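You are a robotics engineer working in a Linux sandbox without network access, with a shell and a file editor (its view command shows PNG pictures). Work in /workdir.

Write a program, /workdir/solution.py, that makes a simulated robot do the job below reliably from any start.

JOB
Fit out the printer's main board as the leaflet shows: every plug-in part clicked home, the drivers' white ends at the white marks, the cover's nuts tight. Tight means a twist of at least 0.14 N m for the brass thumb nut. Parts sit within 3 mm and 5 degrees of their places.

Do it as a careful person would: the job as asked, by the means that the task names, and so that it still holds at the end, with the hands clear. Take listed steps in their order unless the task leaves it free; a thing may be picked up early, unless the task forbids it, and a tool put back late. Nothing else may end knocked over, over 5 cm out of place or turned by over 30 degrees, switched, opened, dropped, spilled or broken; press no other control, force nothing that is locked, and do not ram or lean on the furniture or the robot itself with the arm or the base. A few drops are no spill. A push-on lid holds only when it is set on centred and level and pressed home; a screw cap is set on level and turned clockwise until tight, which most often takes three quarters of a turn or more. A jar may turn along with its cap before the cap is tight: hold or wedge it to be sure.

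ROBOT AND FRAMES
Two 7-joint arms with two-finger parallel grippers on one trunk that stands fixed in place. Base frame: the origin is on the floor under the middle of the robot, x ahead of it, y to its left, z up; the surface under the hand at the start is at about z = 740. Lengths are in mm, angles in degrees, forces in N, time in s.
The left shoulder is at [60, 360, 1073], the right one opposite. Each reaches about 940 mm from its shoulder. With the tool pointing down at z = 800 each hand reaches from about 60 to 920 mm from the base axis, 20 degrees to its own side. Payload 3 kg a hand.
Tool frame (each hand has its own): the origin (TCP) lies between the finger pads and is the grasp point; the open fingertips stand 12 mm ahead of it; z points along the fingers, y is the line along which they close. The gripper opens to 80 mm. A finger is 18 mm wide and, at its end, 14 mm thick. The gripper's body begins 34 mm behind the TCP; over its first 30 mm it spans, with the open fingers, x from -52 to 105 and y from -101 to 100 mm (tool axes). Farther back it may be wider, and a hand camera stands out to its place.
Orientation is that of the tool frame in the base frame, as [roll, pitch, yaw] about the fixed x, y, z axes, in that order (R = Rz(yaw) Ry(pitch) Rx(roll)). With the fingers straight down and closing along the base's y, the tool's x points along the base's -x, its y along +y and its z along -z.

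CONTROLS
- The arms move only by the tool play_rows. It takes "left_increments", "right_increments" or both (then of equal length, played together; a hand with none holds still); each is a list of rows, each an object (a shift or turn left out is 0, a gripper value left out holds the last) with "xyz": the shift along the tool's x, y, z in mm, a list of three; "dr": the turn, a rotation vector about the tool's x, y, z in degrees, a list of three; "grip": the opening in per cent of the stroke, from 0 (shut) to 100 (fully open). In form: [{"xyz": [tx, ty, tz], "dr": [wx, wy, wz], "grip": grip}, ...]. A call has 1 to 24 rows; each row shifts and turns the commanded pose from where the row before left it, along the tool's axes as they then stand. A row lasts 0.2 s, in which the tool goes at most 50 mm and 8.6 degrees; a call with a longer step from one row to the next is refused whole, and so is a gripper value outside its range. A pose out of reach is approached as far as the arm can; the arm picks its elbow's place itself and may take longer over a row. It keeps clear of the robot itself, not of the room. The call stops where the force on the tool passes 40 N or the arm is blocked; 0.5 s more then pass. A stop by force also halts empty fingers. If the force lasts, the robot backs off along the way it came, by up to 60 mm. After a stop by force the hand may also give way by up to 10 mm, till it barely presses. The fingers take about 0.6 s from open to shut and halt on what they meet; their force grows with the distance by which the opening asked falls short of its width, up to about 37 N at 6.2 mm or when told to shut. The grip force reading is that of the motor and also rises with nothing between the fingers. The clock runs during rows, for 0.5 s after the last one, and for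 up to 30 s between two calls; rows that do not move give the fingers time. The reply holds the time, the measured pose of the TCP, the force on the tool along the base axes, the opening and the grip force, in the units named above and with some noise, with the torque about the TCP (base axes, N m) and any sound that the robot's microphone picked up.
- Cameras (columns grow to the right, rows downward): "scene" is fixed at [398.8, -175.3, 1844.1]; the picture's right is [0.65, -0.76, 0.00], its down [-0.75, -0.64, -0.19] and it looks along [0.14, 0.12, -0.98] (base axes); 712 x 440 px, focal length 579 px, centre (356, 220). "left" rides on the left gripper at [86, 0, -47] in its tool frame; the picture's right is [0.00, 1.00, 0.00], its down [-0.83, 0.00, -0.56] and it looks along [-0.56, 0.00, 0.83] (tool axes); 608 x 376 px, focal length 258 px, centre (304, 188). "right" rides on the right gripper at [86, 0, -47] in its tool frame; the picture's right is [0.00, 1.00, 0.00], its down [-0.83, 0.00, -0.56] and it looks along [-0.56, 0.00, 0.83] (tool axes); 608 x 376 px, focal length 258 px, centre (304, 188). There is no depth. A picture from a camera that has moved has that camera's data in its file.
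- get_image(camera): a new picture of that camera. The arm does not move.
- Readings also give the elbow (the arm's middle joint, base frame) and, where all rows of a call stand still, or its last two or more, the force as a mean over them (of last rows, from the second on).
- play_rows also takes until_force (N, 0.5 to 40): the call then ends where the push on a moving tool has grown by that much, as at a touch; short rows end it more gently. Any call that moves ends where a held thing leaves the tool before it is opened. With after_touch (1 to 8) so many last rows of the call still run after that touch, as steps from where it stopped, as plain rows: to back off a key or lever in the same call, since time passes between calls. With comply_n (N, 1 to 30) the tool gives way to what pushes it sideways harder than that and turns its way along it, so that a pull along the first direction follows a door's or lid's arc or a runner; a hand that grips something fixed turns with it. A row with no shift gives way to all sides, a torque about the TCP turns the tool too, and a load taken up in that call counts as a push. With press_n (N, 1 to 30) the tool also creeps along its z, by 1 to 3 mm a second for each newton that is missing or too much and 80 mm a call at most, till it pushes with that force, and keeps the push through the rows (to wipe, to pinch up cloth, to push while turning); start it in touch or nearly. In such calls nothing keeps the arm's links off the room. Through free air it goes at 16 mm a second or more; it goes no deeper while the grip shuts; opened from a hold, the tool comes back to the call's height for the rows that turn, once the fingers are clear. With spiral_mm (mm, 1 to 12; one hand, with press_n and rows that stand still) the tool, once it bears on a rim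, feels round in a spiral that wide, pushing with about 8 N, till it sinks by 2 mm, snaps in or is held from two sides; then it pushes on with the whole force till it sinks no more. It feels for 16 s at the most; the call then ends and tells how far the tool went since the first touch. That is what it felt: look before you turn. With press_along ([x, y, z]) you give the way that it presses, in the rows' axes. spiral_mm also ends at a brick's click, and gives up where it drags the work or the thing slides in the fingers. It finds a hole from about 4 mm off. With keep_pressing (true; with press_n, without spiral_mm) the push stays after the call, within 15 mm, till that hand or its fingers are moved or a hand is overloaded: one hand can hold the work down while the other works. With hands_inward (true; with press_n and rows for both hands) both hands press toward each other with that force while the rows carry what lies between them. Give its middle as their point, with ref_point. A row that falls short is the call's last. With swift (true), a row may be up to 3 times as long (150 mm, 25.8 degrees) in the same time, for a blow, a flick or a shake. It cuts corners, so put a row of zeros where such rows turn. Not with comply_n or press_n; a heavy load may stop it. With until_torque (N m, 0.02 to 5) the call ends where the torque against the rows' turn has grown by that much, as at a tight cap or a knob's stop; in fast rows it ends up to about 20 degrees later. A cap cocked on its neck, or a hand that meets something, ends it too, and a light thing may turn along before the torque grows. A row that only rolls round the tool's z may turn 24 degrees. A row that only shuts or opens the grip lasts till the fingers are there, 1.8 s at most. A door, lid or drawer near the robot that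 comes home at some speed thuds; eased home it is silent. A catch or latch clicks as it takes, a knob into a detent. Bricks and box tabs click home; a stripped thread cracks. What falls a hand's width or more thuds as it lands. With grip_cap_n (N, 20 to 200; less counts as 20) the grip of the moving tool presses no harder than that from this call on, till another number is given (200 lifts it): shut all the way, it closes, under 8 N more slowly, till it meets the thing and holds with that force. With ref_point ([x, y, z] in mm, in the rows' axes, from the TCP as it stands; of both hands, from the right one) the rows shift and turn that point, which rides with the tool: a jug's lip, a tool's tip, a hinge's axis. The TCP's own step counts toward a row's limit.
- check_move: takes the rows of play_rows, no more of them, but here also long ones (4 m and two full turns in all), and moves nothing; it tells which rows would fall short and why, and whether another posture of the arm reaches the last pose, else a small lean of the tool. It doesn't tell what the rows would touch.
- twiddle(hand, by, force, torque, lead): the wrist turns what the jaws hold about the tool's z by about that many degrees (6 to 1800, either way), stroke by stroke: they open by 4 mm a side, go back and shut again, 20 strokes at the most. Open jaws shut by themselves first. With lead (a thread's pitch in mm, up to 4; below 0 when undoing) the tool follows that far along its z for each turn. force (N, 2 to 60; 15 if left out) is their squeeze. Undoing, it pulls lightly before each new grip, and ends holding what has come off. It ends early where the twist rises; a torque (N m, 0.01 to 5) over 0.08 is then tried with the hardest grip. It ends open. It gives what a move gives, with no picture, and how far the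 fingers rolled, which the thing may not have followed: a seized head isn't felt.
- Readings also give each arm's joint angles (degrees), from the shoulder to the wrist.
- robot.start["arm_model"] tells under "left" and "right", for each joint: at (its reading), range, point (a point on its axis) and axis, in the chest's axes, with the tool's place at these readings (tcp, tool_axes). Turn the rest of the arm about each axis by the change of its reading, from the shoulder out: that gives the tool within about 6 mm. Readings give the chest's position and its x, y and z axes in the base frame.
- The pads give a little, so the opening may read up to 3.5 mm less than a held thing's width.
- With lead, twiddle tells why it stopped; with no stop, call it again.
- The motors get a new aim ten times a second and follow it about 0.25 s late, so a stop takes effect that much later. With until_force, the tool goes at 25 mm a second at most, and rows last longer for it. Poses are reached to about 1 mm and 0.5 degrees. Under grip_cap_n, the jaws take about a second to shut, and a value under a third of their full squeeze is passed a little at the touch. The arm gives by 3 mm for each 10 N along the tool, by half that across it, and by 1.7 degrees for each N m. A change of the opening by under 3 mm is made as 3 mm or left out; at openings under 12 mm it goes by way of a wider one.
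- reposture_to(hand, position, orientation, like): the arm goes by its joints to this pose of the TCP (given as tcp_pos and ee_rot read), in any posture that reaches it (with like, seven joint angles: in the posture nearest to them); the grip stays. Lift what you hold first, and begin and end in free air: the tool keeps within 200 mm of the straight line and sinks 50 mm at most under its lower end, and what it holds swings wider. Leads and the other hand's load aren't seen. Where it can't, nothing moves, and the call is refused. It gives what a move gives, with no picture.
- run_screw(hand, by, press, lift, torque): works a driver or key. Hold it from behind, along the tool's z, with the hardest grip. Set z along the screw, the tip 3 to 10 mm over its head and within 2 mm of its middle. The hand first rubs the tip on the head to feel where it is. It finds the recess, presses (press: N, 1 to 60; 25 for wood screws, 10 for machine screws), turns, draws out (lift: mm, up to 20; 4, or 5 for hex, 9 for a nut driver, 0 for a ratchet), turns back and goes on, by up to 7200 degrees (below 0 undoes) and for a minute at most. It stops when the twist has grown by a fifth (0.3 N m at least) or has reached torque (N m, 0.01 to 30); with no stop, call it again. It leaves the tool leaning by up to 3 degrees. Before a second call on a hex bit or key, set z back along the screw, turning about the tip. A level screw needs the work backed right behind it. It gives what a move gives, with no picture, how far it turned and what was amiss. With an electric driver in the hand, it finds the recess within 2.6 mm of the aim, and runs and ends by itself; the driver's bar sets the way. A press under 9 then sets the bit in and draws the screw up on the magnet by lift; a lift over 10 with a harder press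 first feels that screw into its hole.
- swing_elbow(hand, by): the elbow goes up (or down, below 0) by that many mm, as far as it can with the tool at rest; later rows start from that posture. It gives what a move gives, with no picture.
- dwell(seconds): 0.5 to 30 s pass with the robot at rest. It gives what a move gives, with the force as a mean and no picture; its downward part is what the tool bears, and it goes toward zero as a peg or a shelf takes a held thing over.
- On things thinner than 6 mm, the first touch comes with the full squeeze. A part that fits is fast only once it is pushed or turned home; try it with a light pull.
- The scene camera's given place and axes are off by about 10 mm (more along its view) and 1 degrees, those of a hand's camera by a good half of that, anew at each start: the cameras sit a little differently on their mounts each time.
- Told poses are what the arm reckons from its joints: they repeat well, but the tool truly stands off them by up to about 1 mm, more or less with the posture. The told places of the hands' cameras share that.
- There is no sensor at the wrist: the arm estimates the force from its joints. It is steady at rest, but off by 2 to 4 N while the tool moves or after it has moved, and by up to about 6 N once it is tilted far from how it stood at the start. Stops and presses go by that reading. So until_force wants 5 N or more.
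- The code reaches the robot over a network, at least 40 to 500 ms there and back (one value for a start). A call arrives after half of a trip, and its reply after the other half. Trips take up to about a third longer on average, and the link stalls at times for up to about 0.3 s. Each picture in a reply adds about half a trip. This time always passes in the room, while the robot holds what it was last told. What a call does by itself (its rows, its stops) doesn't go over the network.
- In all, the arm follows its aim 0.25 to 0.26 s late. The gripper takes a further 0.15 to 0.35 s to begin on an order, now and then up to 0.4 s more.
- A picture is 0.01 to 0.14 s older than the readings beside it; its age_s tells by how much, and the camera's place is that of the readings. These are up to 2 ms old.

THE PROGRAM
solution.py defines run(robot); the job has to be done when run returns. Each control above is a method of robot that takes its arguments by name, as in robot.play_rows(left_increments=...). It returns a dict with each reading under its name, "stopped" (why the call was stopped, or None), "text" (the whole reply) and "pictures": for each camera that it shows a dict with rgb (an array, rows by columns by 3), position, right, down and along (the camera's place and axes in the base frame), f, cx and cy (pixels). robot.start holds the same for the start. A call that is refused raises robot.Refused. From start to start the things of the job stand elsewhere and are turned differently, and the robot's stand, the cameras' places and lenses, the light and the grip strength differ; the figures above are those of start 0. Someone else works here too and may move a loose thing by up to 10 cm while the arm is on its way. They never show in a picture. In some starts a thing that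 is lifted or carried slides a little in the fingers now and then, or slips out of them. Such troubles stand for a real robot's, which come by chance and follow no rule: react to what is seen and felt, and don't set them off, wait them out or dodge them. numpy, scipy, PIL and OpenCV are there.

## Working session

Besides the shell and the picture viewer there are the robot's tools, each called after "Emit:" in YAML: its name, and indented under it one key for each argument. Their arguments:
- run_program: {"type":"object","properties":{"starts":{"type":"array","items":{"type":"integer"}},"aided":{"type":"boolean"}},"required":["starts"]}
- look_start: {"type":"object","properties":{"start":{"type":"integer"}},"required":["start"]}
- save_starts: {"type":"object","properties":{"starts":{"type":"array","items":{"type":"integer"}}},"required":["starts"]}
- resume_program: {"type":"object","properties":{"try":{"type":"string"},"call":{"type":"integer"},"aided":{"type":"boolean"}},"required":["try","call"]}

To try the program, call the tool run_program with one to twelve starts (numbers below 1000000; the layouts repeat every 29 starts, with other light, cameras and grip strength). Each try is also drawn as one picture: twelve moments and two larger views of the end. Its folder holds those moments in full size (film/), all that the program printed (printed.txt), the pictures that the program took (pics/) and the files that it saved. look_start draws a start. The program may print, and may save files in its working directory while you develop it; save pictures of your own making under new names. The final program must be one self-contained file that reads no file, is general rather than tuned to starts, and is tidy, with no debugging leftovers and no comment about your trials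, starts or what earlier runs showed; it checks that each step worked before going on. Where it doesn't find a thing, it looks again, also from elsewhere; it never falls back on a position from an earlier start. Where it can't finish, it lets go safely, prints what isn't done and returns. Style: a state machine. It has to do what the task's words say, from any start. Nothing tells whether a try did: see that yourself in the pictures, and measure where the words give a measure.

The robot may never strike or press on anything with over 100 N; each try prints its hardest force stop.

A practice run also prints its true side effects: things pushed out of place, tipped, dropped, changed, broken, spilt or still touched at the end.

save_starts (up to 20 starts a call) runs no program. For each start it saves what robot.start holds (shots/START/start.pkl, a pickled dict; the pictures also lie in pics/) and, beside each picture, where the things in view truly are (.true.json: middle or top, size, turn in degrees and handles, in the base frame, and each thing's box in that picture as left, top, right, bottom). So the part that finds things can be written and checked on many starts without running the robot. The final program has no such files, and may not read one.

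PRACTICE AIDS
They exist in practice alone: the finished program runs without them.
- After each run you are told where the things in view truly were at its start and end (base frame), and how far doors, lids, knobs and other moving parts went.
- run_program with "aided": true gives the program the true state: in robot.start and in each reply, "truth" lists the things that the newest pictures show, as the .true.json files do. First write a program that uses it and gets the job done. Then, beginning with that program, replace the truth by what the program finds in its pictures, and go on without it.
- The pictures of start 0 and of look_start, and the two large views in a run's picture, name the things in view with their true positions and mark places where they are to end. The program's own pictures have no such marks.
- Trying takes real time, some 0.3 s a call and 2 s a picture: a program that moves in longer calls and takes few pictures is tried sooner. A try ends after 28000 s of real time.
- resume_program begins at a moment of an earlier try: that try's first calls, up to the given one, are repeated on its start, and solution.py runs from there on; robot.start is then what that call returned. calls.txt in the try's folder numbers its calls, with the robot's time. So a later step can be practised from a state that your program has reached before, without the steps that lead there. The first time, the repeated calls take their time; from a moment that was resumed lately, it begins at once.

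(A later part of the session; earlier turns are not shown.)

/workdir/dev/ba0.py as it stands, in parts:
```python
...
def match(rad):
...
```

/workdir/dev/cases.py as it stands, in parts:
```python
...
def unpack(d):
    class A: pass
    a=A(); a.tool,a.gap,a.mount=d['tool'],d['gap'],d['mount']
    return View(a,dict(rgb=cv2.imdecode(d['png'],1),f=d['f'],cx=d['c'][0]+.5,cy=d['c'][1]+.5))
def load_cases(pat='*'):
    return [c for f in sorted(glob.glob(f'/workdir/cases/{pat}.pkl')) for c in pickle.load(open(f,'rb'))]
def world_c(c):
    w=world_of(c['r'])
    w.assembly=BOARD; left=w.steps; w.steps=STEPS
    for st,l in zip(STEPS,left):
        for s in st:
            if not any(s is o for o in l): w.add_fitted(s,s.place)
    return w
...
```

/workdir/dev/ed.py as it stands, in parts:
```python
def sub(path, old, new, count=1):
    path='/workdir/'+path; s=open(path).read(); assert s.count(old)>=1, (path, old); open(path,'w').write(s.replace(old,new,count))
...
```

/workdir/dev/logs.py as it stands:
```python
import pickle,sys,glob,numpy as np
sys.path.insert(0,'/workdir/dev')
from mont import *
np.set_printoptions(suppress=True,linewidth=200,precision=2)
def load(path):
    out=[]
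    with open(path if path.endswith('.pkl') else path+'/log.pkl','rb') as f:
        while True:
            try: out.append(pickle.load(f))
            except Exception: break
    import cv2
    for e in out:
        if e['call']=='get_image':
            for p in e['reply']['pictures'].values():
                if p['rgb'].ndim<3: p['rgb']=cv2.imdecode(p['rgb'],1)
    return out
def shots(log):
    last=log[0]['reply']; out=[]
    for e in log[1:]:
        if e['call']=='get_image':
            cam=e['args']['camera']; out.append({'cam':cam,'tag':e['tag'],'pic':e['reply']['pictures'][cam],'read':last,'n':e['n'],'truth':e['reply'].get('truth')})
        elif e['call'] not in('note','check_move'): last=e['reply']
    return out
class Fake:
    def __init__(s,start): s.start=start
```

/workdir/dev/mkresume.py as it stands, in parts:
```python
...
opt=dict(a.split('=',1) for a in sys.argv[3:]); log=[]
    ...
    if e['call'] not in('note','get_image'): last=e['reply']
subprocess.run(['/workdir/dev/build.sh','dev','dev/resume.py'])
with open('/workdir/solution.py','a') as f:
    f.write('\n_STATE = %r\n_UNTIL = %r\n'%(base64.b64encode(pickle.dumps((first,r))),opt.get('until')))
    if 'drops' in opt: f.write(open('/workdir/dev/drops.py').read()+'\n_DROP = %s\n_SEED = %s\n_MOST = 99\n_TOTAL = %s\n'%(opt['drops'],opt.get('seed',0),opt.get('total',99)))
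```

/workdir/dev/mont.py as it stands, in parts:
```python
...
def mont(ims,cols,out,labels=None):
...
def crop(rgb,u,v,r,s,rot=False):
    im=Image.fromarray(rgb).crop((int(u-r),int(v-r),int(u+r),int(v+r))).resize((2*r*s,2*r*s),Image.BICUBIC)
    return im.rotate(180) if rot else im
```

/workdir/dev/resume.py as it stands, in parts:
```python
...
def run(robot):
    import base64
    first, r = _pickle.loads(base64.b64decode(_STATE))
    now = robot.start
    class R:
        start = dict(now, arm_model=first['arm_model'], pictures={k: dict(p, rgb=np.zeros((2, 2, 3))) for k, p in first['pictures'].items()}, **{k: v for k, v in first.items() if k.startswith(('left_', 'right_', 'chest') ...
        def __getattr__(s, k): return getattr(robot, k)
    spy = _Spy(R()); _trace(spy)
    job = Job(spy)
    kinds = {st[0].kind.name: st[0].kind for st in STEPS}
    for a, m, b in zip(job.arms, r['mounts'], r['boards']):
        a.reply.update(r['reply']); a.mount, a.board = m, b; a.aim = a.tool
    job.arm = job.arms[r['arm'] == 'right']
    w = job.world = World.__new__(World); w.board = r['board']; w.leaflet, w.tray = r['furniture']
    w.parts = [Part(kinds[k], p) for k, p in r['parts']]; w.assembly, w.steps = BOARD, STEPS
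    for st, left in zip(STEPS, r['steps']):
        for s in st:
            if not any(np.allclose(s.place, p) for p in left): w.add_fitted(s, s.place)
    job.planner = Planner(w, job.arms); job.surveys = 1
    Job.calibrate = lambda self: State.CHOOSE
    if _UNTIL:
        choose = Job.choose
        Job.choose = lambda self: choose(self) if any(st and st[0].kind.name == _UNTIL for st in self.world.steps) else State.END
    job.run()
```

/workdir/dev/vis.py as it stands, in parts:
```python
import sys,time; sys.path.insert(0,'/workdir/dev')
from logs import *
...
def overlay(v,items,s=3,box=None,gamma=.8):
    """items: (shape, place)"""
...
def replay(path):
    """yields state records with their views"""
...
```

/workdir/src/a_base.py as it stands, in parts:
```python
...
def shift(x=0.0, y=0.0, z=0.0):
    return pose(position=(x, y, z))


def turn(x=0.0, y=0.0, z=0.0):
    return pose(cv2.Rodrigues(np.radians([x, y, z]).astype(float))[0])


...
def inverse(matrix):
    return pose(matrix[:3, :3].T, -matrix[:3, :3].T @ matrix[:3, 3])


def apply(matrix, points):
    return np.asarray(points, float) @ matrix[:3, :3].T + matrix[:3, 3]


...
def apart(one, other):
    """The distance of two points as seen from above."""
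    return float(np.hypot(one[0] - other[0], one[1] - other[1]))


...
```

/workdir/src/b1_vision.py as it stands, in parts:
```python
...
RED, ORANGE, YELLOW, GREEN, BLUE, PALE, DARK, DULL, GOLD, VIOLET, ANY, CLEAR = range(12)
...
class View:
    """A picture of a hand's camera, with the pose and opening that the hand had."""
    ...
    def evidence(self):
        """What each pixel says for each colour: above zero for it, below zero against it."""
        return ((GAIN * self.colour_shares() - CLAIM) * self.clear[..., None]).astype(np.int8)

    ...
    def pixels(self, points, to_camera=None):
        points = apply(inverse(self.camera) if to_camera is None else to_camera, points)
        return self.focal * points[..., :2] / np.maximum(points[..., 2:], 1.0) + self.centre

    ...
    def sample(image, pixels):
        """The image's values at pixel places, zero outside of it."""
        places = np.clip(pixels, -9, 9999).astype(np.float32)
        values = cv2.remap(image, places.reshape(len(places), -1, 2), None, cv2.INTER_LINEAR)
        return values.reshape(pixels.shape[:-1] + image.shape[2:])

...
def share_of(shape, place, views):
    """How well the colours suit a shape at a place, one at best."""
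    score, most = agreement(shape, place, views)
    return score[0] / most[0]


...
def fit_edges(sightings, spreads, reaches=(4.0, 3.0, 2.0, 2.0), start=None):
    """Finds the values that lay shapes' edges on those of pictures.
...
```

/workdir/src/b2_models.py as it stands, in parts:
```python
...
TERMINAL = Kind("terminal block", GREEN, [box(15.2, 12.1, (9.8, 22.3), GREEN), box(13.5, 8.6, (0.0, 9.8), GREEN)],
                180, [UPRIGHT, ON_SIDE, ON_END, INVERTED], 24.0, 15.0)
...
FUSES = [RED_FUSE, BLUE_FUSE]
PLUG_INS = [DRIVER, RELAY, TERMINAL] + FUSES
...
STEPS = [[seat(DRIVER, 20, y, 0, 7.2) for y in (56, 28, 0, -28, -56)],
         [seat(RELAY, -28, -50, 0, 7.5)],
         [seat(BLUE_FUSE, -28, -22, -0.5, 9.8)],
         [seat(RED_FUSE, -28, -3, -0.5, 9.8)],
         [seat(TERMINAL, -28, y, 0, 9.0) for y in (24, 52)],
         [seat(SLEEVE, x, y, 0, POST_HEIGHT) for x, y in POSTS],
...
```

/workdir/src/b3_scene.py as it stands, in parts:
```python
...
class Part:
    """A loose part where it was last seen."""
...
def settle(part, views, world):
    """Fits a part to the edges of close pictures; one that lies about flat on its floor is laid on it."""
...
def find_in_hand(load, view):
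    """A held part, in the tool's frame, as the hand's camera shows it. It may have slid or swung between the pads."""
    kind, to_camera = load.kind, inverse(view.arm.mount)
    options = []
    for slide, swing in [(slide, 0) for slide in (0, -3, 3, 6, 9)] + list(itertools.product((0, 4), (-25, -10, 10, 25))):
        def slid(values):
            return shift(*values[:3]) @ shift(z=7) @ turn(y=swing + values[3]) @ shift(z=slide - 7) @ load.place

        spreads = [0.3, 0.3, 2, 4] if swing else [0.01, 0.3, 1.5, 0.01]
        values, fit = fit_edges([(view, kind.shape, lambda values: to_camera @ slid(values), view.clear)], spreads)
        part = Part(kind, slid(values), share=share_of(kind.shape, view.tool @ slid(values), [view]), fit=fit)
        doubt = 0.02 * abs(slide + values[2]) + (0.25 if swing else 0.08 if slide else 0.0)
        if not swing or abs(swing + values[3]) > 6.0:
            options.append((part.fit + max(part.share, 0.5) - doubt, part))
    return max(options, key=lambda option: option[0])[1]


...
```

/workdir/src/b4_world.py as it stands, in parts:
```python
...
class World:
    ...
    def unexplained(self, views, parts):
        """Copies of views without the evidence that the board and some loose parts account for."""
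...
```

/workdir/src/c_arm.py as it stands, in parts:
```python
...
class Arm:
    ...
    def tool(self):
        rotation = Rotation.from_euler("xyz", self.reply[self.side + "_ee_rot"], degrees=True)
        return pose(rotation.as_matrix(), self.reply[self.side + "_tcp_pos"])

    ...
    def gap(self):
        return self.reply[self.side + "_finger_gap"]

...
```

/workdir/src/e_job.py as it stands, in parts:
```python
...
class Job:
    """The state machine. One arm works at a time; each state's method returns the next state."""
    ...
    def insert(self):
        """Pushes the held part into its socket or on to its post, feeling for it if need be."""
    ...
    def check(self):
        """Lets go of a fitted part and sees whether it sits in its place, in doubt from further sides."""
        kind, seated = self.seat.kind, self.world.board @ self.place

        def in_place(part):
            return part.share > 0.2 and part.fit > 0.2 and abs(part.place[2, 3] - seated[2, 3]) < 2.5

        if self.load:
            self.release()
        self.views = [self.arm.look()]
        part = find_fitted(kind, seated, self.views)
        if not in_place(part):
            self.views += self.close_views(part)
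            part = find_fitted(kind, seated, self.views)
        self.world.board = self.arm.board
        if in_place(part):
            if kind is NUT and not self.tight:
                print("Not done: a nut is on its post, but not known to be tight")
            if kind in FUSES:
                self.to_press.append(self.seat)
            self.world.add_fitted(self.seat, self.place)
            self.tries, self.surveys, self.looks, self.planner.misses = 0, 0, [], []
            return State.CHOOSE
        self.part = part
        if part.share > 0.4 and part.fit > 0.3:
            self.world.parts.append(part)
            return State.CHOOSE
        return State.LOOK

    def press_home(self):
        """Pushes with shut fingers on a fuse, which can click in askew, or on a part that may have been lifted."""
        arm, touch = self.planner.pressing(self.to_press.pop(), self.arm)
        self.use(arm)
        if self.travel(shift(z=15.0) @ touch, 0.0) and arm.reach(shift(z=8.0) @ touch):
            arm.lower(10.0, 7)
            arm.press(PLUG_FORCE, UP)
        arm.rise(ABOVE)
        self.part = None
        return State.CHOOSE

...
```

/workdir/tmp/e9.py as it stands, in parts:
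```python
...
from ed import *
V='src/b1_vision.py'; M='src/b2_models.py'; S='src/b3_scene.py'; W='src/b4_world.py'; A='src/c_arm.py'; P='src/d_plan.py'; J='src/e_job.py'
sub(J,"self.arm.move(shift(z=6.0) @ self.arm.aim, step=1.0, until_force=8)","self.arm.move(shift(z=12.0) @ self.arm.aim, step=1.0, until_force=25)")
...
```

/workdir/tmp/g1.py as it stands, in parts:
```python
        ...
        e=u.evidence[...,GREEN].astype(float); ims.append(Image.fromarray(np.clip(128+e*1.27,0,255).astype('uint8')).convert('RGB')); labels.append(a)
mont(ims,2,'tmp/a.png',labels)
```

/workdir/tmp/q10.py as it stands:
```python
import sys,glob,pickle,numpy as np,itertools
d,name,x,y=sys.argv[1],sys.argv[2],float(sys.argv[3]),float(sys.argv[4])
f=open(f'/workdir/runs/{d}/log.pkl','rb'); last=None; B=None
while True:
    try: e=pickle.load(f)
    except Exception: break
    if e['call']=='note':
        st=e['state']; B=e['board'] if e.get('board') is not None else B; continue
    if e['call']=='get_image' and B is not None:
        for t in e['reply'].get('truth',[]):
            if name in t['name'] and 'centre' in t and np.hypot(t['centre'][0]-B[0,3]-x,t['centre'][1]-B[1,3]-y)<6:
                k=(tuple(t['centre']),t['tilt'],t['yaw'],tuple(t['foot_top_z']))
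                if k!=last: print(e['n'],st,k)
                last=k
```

```bash
cd /workdir; export OMP_NUM_THREADS=1 OPENBLAS_NUM_THREADS=1; cat > tmp/g4.py <<'E'
import sys; sys.path.insert(0,'/workdir/dev')
from vis import *
R=replay('runs/040_start53')
i,r=[(i,r) for i,r in enumerate(R) if r['n']==74 and r['views']][0]
view=r['views'][0]; load=r['load']
kind, to_camera = load.kind, inverse(view.arm.mount)
ims=[]
for slide, swing in [(slide, 0) for slide in (0, -3, 3, 6, 9)] + list(itertools.product((0, 4), (-25, -10, 10, 25))):
    def slid(values):
        return shift(*values[:3]) @ shift(z=7) @ turn(y=swing + values[3]) @ shift(z=slide - 7) @ load.place
    spreads = [0.3, 0.3, 2, 4] if swing else [0.01, 0.3, 1.5, 0.01]
    values, fit = fit_edges([(view, kind.shape, lambda values: to_camera @ slid(values), view.clear)], spreads)
    sh=share_of(kind.shape, view.tool @ slid(values), [view])
    print(slide,swing,values,round(fit,2),round(sh,2))
    if (slide,swing) in((0,0),(0,-10),(0,10)): ims.append(overlay(view,[(kind.shape,view.tool@slid(values))],6))
mont(ims,3,'tmp/a.png',['0','-10','10'])
E
python tmp/g4.py
```

```text
0 0 [ 0.   -0.23 -0.06  0.  ] 0.5 0.95
-3 0 [ 0.   -0.22  0.41  0.  ] 0.38 0.66
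3 0 [ 0.   -0.17  0.16 -0.  ] 0.3 0.6
6 0 [ 0.   -0.23  0.79  0.  ] 0.46 0.23
9 0 [-0.   -0.21 -1.08 -0.  ] 0.38 0.17
0 -25 [-0.   -0.27 -0.45 -3.51] 0.57 0.79
0 -10 [ 0.11 -0.19 -0.27 12.73] 0.72 0.95
0 10 [ 0.07 -0.15 -0.5  -3.95] 0.79 0.95
0 25 [-0.05 -0.13  0.02 -3.54] 0.63 0.84
4 -25 [-0.   -0.38  0.12 -4.07] 0.57 0.93
4 -10 [ 0.02 -0.25  0.37 -3.56] 0.47 0.68
4 10 [-0.03 -0.21  1.26  1.26] 0.33 0.29
4 25 [-0.02 -0.02 -0.84  2.42] 0.35 0.48
```

View /workdir/tmp/a.png

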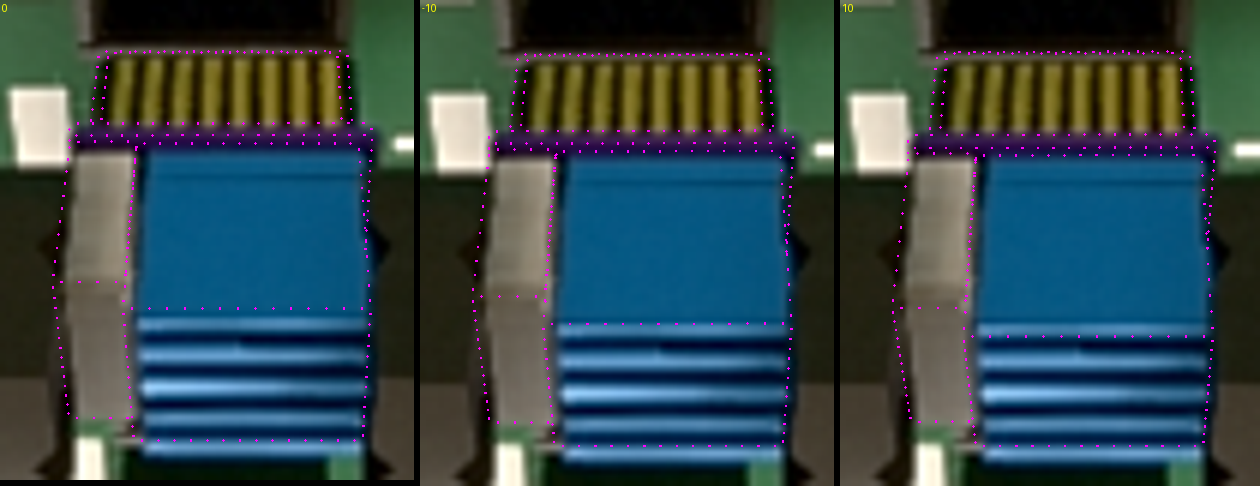

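```bash
cd /workdir; export OMP_NUM_THREADS=1 OPENBLAS_NUM_THREADS=1; cat > tmp/q11.py <<'E'
import sys,glob,pickle,re,numpy as np
rows=[]
for d in sorted(glob.glob('/workdir/runs/0[234]*_start*')):
    if int(d.split('/')[-1][:3])<23: continue
    try: tr=open(d+'/trace.txt').read().split('\n')
    except Exception: continue
    P={}
    for l in tr:
        m=re.match(r'\s*(\d+) t.* aim>(\w+) gap.* p(-?[\d.]+) s(-?[\d.]+) f([\d.]+)',l)
        if m: P[int(m[1])]=(m[2],float(m[3]),m[4],m[5])
    f=open(d+'/log.pkl','rb'); cur=None
    while True:
        try: e=pickle.load(f)
        except Exception: break
        if e['call']=='note': cur=e; continue
        if e['call'] not in('get_image','start'): last=e['reply']
        if e['call']=='get_image' and cur['state']=='aim' and cur['n'] in P:
            tcp=np.array(last[cur['arm']+'_tcp_pos']); k=cur['load'][0]
            T=[t for t in e['reply'].get('truth',[]) if 'centre' in t and k.split()[-1] in t['name'] and np.linalg.norm(np.array(t['centre'])-tcp)<28]
            if not T: continue
            t=min(T,key=lambda t:np.linalg.norm(np.array(t['centre'])-tcp)); tl=min(t['tilt'],180-t['tilt'])
            rows.append((d.split('/')[-1],cur['n'],k,tl,*P[cur['n']],last[cur['arm']+'_ee_rot'][1]))
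pickle.dump(rows,open('/workdir/tmp/q11.pkl','wb'))
print(len(rows))
for r in rows:
    if r[3]>3 or abs(r[5])>3: print(r)
E
python tmp/q11.py
```

```text
781
('023_start13', 70, 'driver', 0, 'SET_DOWN', -23.4, '0.87', '0.74', -0.1)
('023_start5', 69, 'driver', 4, 'INSERT', 0.1, '0.84', '0.44', -0.3)
('023_start5', 565, 'nut', 0, 'SET_DOWN', -10.3, '0.99', '0.50', -0.1)
('024_start15', 135, 'driver', 1, 'INSERT', -6.9, '0.89', '0.67', -0.1)
('024_start15', 475, 'driver', 4, 'INSERT', 0.3, '0.86', '0.47', -0.4)
('024_start17', 73, 'driver', 0, 'SET_DOWN', -14.3, '0.84', '0.73', -0.1)
('024_start17', 89, 'driver', 0, 'SET_DOWN', -14.2, '0.85', '0.77', 0.2)
('024_start17', 229, 'driver', 0, 'SET_DOWN', -23.7, '0.94', '0.72', 0.1)
('024_start19', 145, 'driver', 31, 'INSERT', -0.2, '0.57', '0.44', 0.0)
('024_start19', 154, 'driver', 27, 'INSERT', -0.2, '0.55', '0.48', 0.1)
('024_start19', 163, 'driver', 22, 'SET_DOWN', -28.4, '0.58', '0.58', 0.4)
('024_start19', 182, 'driver', 84, 'INSERT', 3.1, '-0.02', '0.23', -3.3)
('026_start18', 213, 'driver', 4, 'INSERT', 0.1, '0.92', '0.57', -0.3)
('026_start18', 341, 'driver', 4, 'INSERT', 0.1, '0.97', '0.59', -0.2)
('026_start19', 344, 'blue fuse', 14, 'SET_DOWN', 13.4, '0.72', '0.56', 0.3)
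('031_start24', 238, 'relay', 44, 'SET_DOWN', -20.0, '0.73', '0.67', 0.1)
('031_start24', 290, 'blue fuse', 4, 'INSERT', 0.4, '0.68', '0.65', -0.3)
('031_start30', 171, 'driver', 4, 'INSERT', -0.0, '0.91', '0.57', 0.3)
('031_start31', 292, 'blue fuse', 4, 'INSERT', -0.1, '0.59', '0.61', 0.1)
('038_start43', 229, 'blue fuse', 5, 'INSERT', 0.2, '0.77', '0.67', 0.0)
('040_start49', 243, 'driver', 4, 'INSERT', -0.1, '0.90', '0.48', 0.0)
('040_start49', 335, 'driver', 4, 'INSERT', -0.0, '0.89', '0.49', 0.0)
('040_start50', 261, 'blue fuse', 4, 'INSERT', 0.2, '0.57', '0.68', -0.1)
('040_start53', 74, 'driver', 0, 'INSERT', -6.2, '0.95', '0.79', 0.1)
('040_start53', 189, 'driver', 4, 'INSERT', -0.2, '0.89', '0.65', 0.2)
('040_start53', 310, 'driver', 4, 'INSERT', -0.0, '0.82', '0.59', 0.0)
('040_start54', 313, 'blue fuse', 4, 'INSERT', 0.2, '0.67', '0.68', -0.2)
```

```bash
cd /workdir; export OMP_NUM_THREADS=1 OPENBLAS_NUM_THREADS=1; python - <<'E'
import sys; sys.path.insert(0,'dev')
from ed import *
sub('src/b3_scene.py',"abs(swing + values[3]) > 6.0:","abs(swing + values[3]) > 10.0:",1)
sub('src/e_job.py',"""            if kind in FUSES:
                self.to_press""","""            if kind in PLUG_INS:
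                self.to_press""",1)
sub('src/e_job.py','''"""Pushes with shut fingers on a fuse, which can click in askew, or on a part that may have been lifted."""''','''"""Pushes flat on a plug-in part, which can click in askew or be lifted when one next to it is picked up."""''',1)
sub('dev/resume.py',"    Job.calibrate =","    if _PRESS: job.to_press = [s for st, left in zip(STEPS, w.steps) for s in st if s.kind in PLUG_INS and not any(s is o for o in left)]\n    Job.calibrate =",1)
sub('dev/mkresume.py',"""'\\n_STATE = %r\\n_UNTIL = %r\\n'%(base64.b64encode(pickle.dumps((first,r))),opt.get('until'))""","""'\\n_STATE = %r\\n_UNTIL = %r\\n_PRESS = %r\\n'%(base64.b64encode(pickle.dumps((first,r))),opt.get('until'),opt.get('press'))""",1)
E
python dev/mkresume.py 040_start53 83 until=relay press=1; grep -n "^83\|^ *83" runs/040_start53/calls.txt | head -3
```

```text
83:83 173.4 s get_image
830:830 1861.6 s play_rows
831:831 1863.0 s play_rows
```

Emit:
resume_program:
  try: "040_start53"
  call: 83
  aided: true

```text
start 53: the program ran to its end; ended at 441 s after 150 calls; force stops 0; side effects: none; picture: runs/041_start53/film.png
truly, at the start (base frame, mm): spacer sleeve middle [432.0, 32.0, 760.0], turned -70.0 degrees; spacer sleeve middle [544.0, 162.0, 760.0], turned 169.0 degrees; spacer sleeve middle [597.0, -6.0, 746.0], turned -100.0 degrees; spacer sleeve middle [716.0, 278.0, 760.0], turned -2.0 degrees; fan cover middle [643.0, -395.0, 752.0], turned 2.0 degrees; motor driver middle [503.0, 226.0, 751.0], turned 102.0 degrees; motor driver middle [427.0, 187.0, 751.0], turned -16.0 degrees; motor driver middle [430.0, 83.0, 751.0], turned -44.0 degrees; motor driver middle [625.0, 158.0, 751.0], turned 23.0 degrees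; motor driver middle [529.0, -33.0, 751.0], turned -164.0 degrees; terminal block middle [473.0, -161.0, 751.0], turned -45.0 degrees; terminal block middle [780.0, -98.0, 751.0], turned 101.0 degrees; red fuse middle [628.0, 347.0, 743.0], turned -81.0 degrees; blue fuse middle [735.0, -83.0, 743.0], turned 85.0 degrees; yellow relay middle [759.0, -138.0, 753.0], turned 4.0 degrees; brass thumb nut middle [593.0, 251.0, 748.0], turned 53.0 degrees
truly, at the end (base frame, mm): spacer sleeve middle [432.0, 32.0, 760.0], turned -70.0 degrees; spacer sleeve middle [544.0, 162.0, 760.0], turned 169.0 degrees; spacer sleeve middle [597.0, -6.0, 746.0], turned -100.0 degrees; spacer sleeve middle [716.0, 278.0, 760.0], turned -2.0 degrees; fan cover middle [643.0, -395.0, 752.0], turned 2.0 degrees; motor driver middle [650.0, -176.0, 767.0], turned -90.0 degrees; motor driver middle [650.0, -120.0, 767.0], turned -90.0 degrees; motor driver middle [650.0, -148.0, 767.0], turned -90.0 degrees; terminal block middle [473.0, -161.0, 751.0], turned -45.0 degrees; terminal block middle [780.0, -98.0, 751.0], turned 101.0 degrees; red fuse middle [628.0, 347.0, 743.0], turned -81.0 degrees; blue fuse middle [735.0, -83.0, 743.0], turned 85.0 degrees; yellow relay middle [602.0, -170.0, 769.0], turned 90.0 degrees; brass thumb nut middle [593.0, 251.0, 748.0], turned 53.0 degrees; brass thumb nut middle [515.0, 17.0, 748.0], turned 0.0 degrees; brass thumb nut middle [561.0, 102.0, 748.0], turned -42.0 degrees
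Not done: 1 x blue fuse
Not done: 1 x red fuse
Not done: 2 x terminal block
Not done: 4 x sleeve
Not done: 1 x cover
Not done: 4 x nut
```

```bash
cd /workdir; export OMP_NUM_THREADS=1 OPENBLAS_NUM_THREADS=1; for y in 56 28 0 -28 -56; do python tmp/q10.py 041_start53 driver 20 $y; echo; done;  python tmp/q10.py 041_start53 relay -28 -50; python dev/calls.py 041_start53 0 12 | cut -c1-240
```

```text
7 look ((650.0, -64.0, 767.0), 0, -90.0, (756.0, 778.0))

19 aim ((650.0, -92.0, 788.0), 0, -91.0, (777.0, 799.0))
25 check ((650.0, -92.0, 767.0), 0, -90.0, (756.0, 778.0))

44 aim ((650.0, -119.0, 789.0), 0, -90.0, (778.0, 800.0))
52 check ((650.0, -120.0, 767.0), 1, -90.0, (756.0, 778.0))
59 look ((650.0, -120.0, 767.0), 0, -90.0, (756.0, 778.0))

116 aim ((649.0, -148.0, 789.0), 0, -90.0, (778.0, 800.0))
123 check ((650.0, -148.0, 767.0), 1, -90.0, (756.0, 778.0))
131 look ((650.0, -148.0, 767.0), 0, -90.0, (756.0, 778.0))

90 aim ((649.0, -176.0, 787.0), 0, -90.0, (776.0, 798.0))
97 check ((650.0, -176.0, 767.0), 0, -90.0, (756.0, 778.0))

143 aim ((603.0, -170.0, 790.0), 0, 90.0, (777.0, 803.0))
150 check ((602.0, -170.0, 769.0), 1, 90.0, (756.0, 782.0))
-- choose
-- press_home
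1 l 6 [-5.4  0.3  7.2] [0]  t 176.2 [650.0, -63.9, 804.5] [179.9, 0.0, 90.0] F [-1.3, -1.1, 0.6] g 0.0  
2 l 2 [0. 0. 7.]   t 177.2 [650.0, -64.0, 797.1] [179.9, 0.1, 90.0] F [-1.2, 1.4, 2.6] g 0.0  
3 l 7 [ 0. -0. 10.]  {'until_force': 7} t 179.2 [649.7, -65.0, 790.2] [179.7, 0.3, 90.0] F [0.3, -0.1, 8.4] g 0.0  
4 l 6 [0 0 0]  {'press_n': 25.0} t 181.0 [650.0, -65.7, 789.6] [179.7, 0.1, 90.0] F [-6.6, 4.6, 25.0] g 0.0  
5 l 3 [ -0.1   0.2 -45. ]   t 182.2 [649.5, -63.8, 822.3] [179.8, 0.1, 90.0] F [-0.5, -0.5, -1.1] g 0.0  
-- choose
-- look
6 l 11 [215.1 -77.9 -25.5] [80]  t 186.1 [487.8, 109.1, 848.2] [-180.0, 0.0, 143.1] F [1.1, 0.4, -0.7] g 79.7  
7 pic left
8 l 6 [  -0. -110.    0.] [80]  t 188.1 [421.2, 21.0, 848.7] [179.9, -0.1, 143.0] F [0.3, 2.3, 2.5] g 79.7  
9 pic left
-- choose
-- pick
10 l 7 [31.8 54.  40. ] [32]  t 195.4 [430.3, 83.6, 808.2] [180.0, -0.1, 136.0] F [0.3, -0.7, 1.5] g 32.0  
11 pic left
12 l 3 [-0.   0.  30.4]   t 196.9 [429.9, 84.0, 777.9] [180.0, -0.1, 136.0] F [-1.9, -0.2, 0.4] g 32.0  
```

```bash
cd /workdir; export OMP_NUM_THREADS=1 OPENBLAS_NUM_THREADS=1; python dev/cases.py 040; ls cases | wc -l; cat > tmp/g5.py <<'E'
import sys; sys.path.insert(0,'/workdir/dev')
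from cases import *
seen=set()
for c in load_cases('0*'):
    if c['state']!='look' or len(c['views'])<2: continue
    B=c['r']['board']; nleft=len(c['r']['steps'][4]) if c['r']['steps'] else 2
    if not nleft: continue
    w=None
    for t in c['truth']:
        if t['name']!='terminal block' or t['foot_top_z'][0]<745: continue
        if abs(t['centre'][0]-B[0,3])>80 or abs(t['centre'][1]-B[1,3])>105: continue
        key=(c['name'].split(':')[0],tuple(t['centre']))
        w=w or world_c(c)
        fitted=[apply(w.board@s.place,s.kind.middle) for st,l in zip(STEPS,w.steps) for s in st if not any(s is o for o in l)]
        if any(apart(t['centre'],f)<4 for f in fitted): continue
        if apart(t['centre'],c['expected'][1][:3,3])>40: continue
        print(c['name'],t['centre'],t['tilt'],t['yaw'])
E
python tmp/g5.py
```

```text
31
023_start6:330 [602.0, -146.0, 769.0] 0 91.0
024_start16:326 [652.0, -146.0, 769.0] 0 -92.0
024_start16:352 [652.0, -118.0, 769.0] 0 91.0
026_start15:573 [676.0, -3.0, 762.0] 90 176.0
026_start18:479 [626.0, -137.0, 767.0] 0 -80.0
026_start19:567 [602.0, -68.0, 769.0] 0 -91.0
026_start19:590 [602.0, -68.0, 769.0] 0 -91.0
026_start19:626 [602.0, -68.0, 769.0] 0 -90.0
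026_start19:649 [602.0, -68.0, 769.0] 0 -90.0
040_start51:754 [581.0, -100.0, 767.0] 0 94.0
040_start51:824 [581.0, -100.0, 767.0] 0 94.0
040_start51:865 [581.0, -100.0, 767.0] 0 94.0
040_start51:865 [602.0, -96.0, 769.0] 0 -90.0
040_start51:891 [581.0, -100.0, 767.0] 0 94.0
040_start51:891 [602.0, -96.0, 769.0] 0 -90.0
040_start51:943 [581.0, -100.0, 767.0] 0 94.0
040_start51:943 [602.0, -96.0, 769.0] 0 -90.0
040_start51:973 [581.0, -100.0, 767.0] 0 94.0
040_start51:973 [602.0, -96.0, 769.0] 0 -90.0
040_start51:999 [581.0, -100.0, 767.0] 0 94.0
040_start51:999 [602.0, -96.0, 769.0] 0 -90.0
040_start51:1013 [581.0, -100.0, 767.0] 0 94.0
040_start51:1013 [602.0, -96.0, 769.0] 0 -90.0
040_start55:483 [602.0, 6.0, 771.0] 10 90.0
040_start55:500 [602.0, 4.0, 769.0] 0 90.0
040_start55:602 [582.0, 19.0, 762.0] 90 -102.0
```

```bash
cd /workdir; export OMP_NUM_THREADS=1 OPENBLAS_NUM_THREADS=1; cat > tmp/g6.py <<'E'
import sys; sys.path.insert(0,'/workdir/dev')
from cases import *
names=['023_start6:330','024_start16:326','026_start15:573','026_start18:479','026_start19:567','040_start51:754','040_start51:891','040_start55:483','040_start55:602']
ims=[];lab=[]
for c in load_cases('0*'):
    if c['name'] not in names: continue
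    w=world_c(c); vs=[unpack(d) for d in c['views']]
    t=min((t for t in c['truth'] if t['name']=='terminal block'),key=lambda t:apart(t['centre'],c['expected'][1][:3,3]))
    for v,u in zip(vs,w.unexplained(vs,[])):
        px=v.pixels(np.array(t['centre'])).astype(int); box=(px[0]-60,px[1]-45,px[0]+60,px[1]+45)
        ims.append(Image.fromarray(v.rgb.astype('uint8')).crop(box).resize((200,150))); lab.append(c['name'])
        e=u.evidence[...,GREEN].astype(float); ims.append(Image.fromarray(np.clip(128+e*1.27,0,255).astype('uint8')).convert('RGB').crop(box).resize((200,150))); lab.append('')
mont(ims,8,'tmp/a.png',lab)
E
python tmp/g6.py && echo ok
```

```text
ok
```

View /workdir/tmp/a.png

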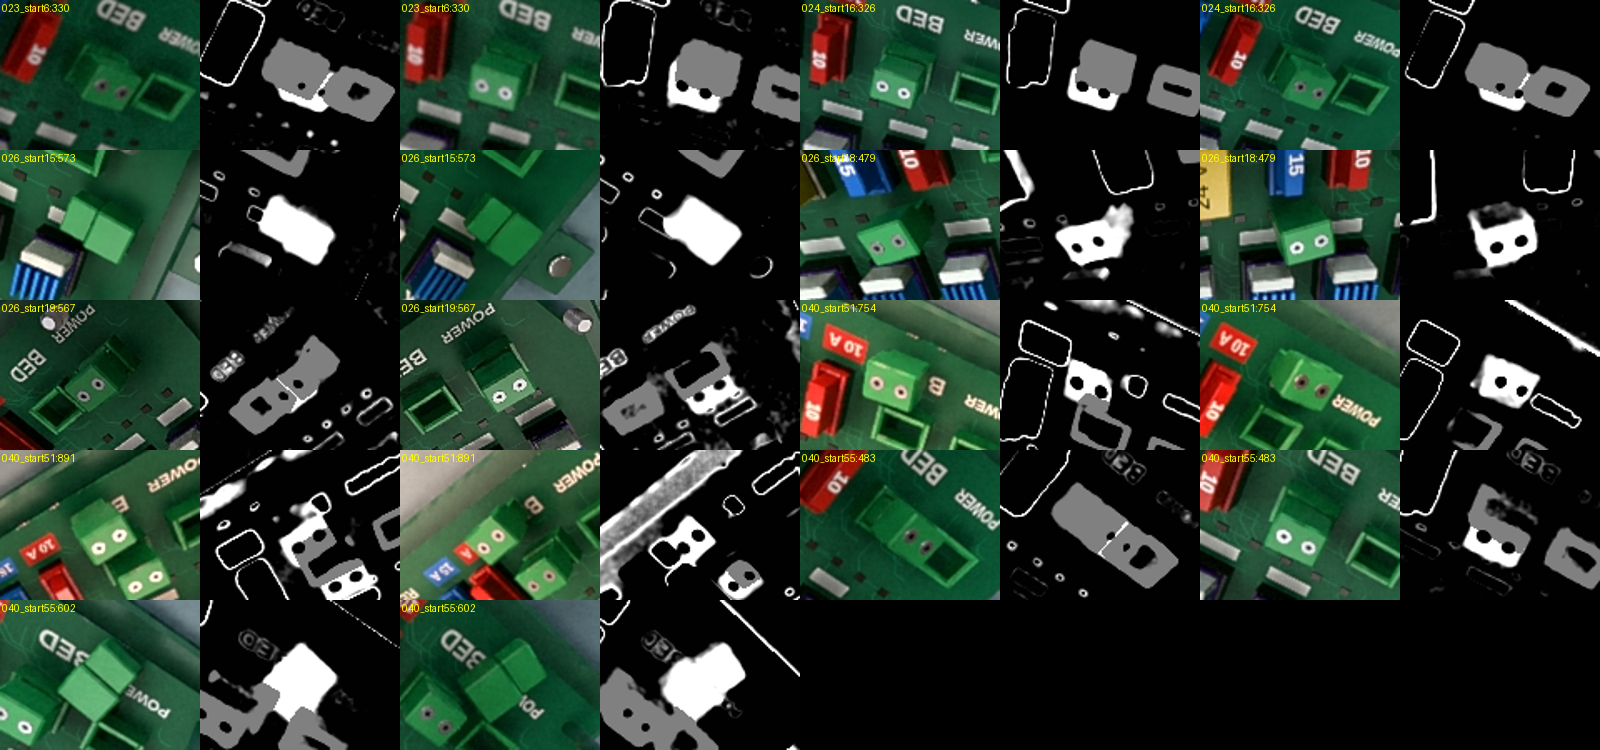

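```bash
cd /workdir; export OMP_NUM_THREADS=1 OPENBLAS_NUM_THREADS=1; cat > tmp/g7.py <<'E'
import sys; sys.path.insert(0,'/workdir/dev')
from cases import *
# where are the screws, in the terminal's frame?
out=[]
for c in load_cases('040_start5[145]'):
    if c['state']!='look' or not c['expected'] or c['expected'][0]!='terminal block' or len(c['views'])<2: continue
    t=min((t for t in c['truth'] if t['name']=='terminal block'),key=lambda t:apart(t['centre'],c['expected'][1][:3,3]),default=None)
    if not t or t['tilt']>2 or t['foot_top_z'][0]>745 or apart(t['centre'],c['expected'][1][:3,3])>10: continue
    w=world_c(c); vs=[unpack(d) for d in c['views']]
    p=settle(Part(TERMINAL,shift(*t['centre'][:2],w.table)@turn(z=t['yaw'])),vs,w)
    x,y=np.meshgrid(np.arange(-10,10,.1),np.arange(-8,8,.1))
    for v in vs: out.append(Image.fromarray(View.sample(v.rgb,v.pixels(apply(p.place,np.stack([x,y,0*x+22.3],-1)))).astype('uint8')))
mont(out[:12],6,'tmp/a.png',['']*12)
E
python tmp/g7.py && echo ok
```

```text
ok
```

View /workdir/tmp/a.png

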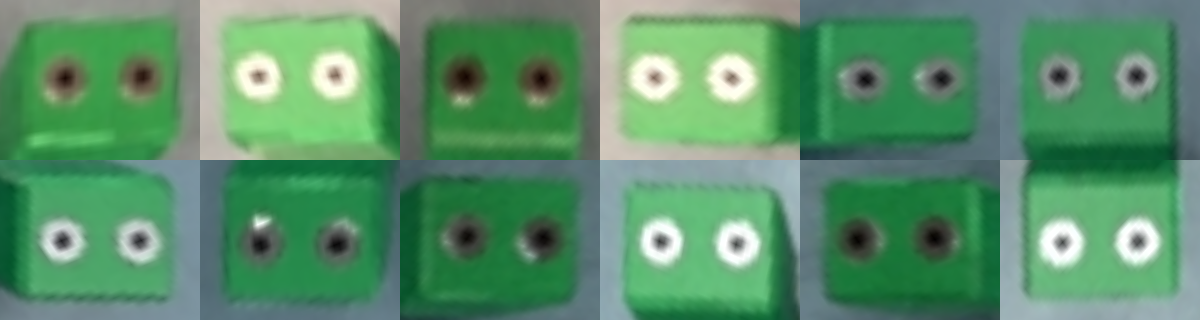

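```bash
cd /workdir; export OMP_NUM_THREADS=1 OPENBLAS_NUM_THREADS=1; cat > tmp/names_t.py <<'E'
import sys; sys.path.insert(0,'/workdir/dev')
from cases import *
out=[]
for c in load_cases('0*'):
    if c['state']!='look' or len(c['views'])<2 or not c['expected']: continue
    B=c['r']['board']; e=c['expected'][1][:3,3]
    nleft=len(c['r']['steps'][4]) if c['r']['steps'] else 2
    near=abs(e[0]-B[0,3])<110 and abs(e[1]-B[1,3])<140
    if c['expected'][0]=='terminal block' and (near or hash(c['name'])%4==0) or nleft and near and len(out)%3==0: out.append(c['name'])
print(' '.join(out))
E
PYTHONHASHSEED=0 python tmp/names_t.py > tmp/names_t.txt; wc -w tmp/names_t.txt; time python dev/tlook.py '0*' $(cat tmp/names_t.txt) > tmp/t_before.txt; tail -n1 tmp/t_before.txt
```

```text
89 tmp/names_t.txt
89 cases 26 bad; cpu mean 3.0 max 10.5
real	2m16.607s
user	4m23.044s
sys	0m2.432s
```

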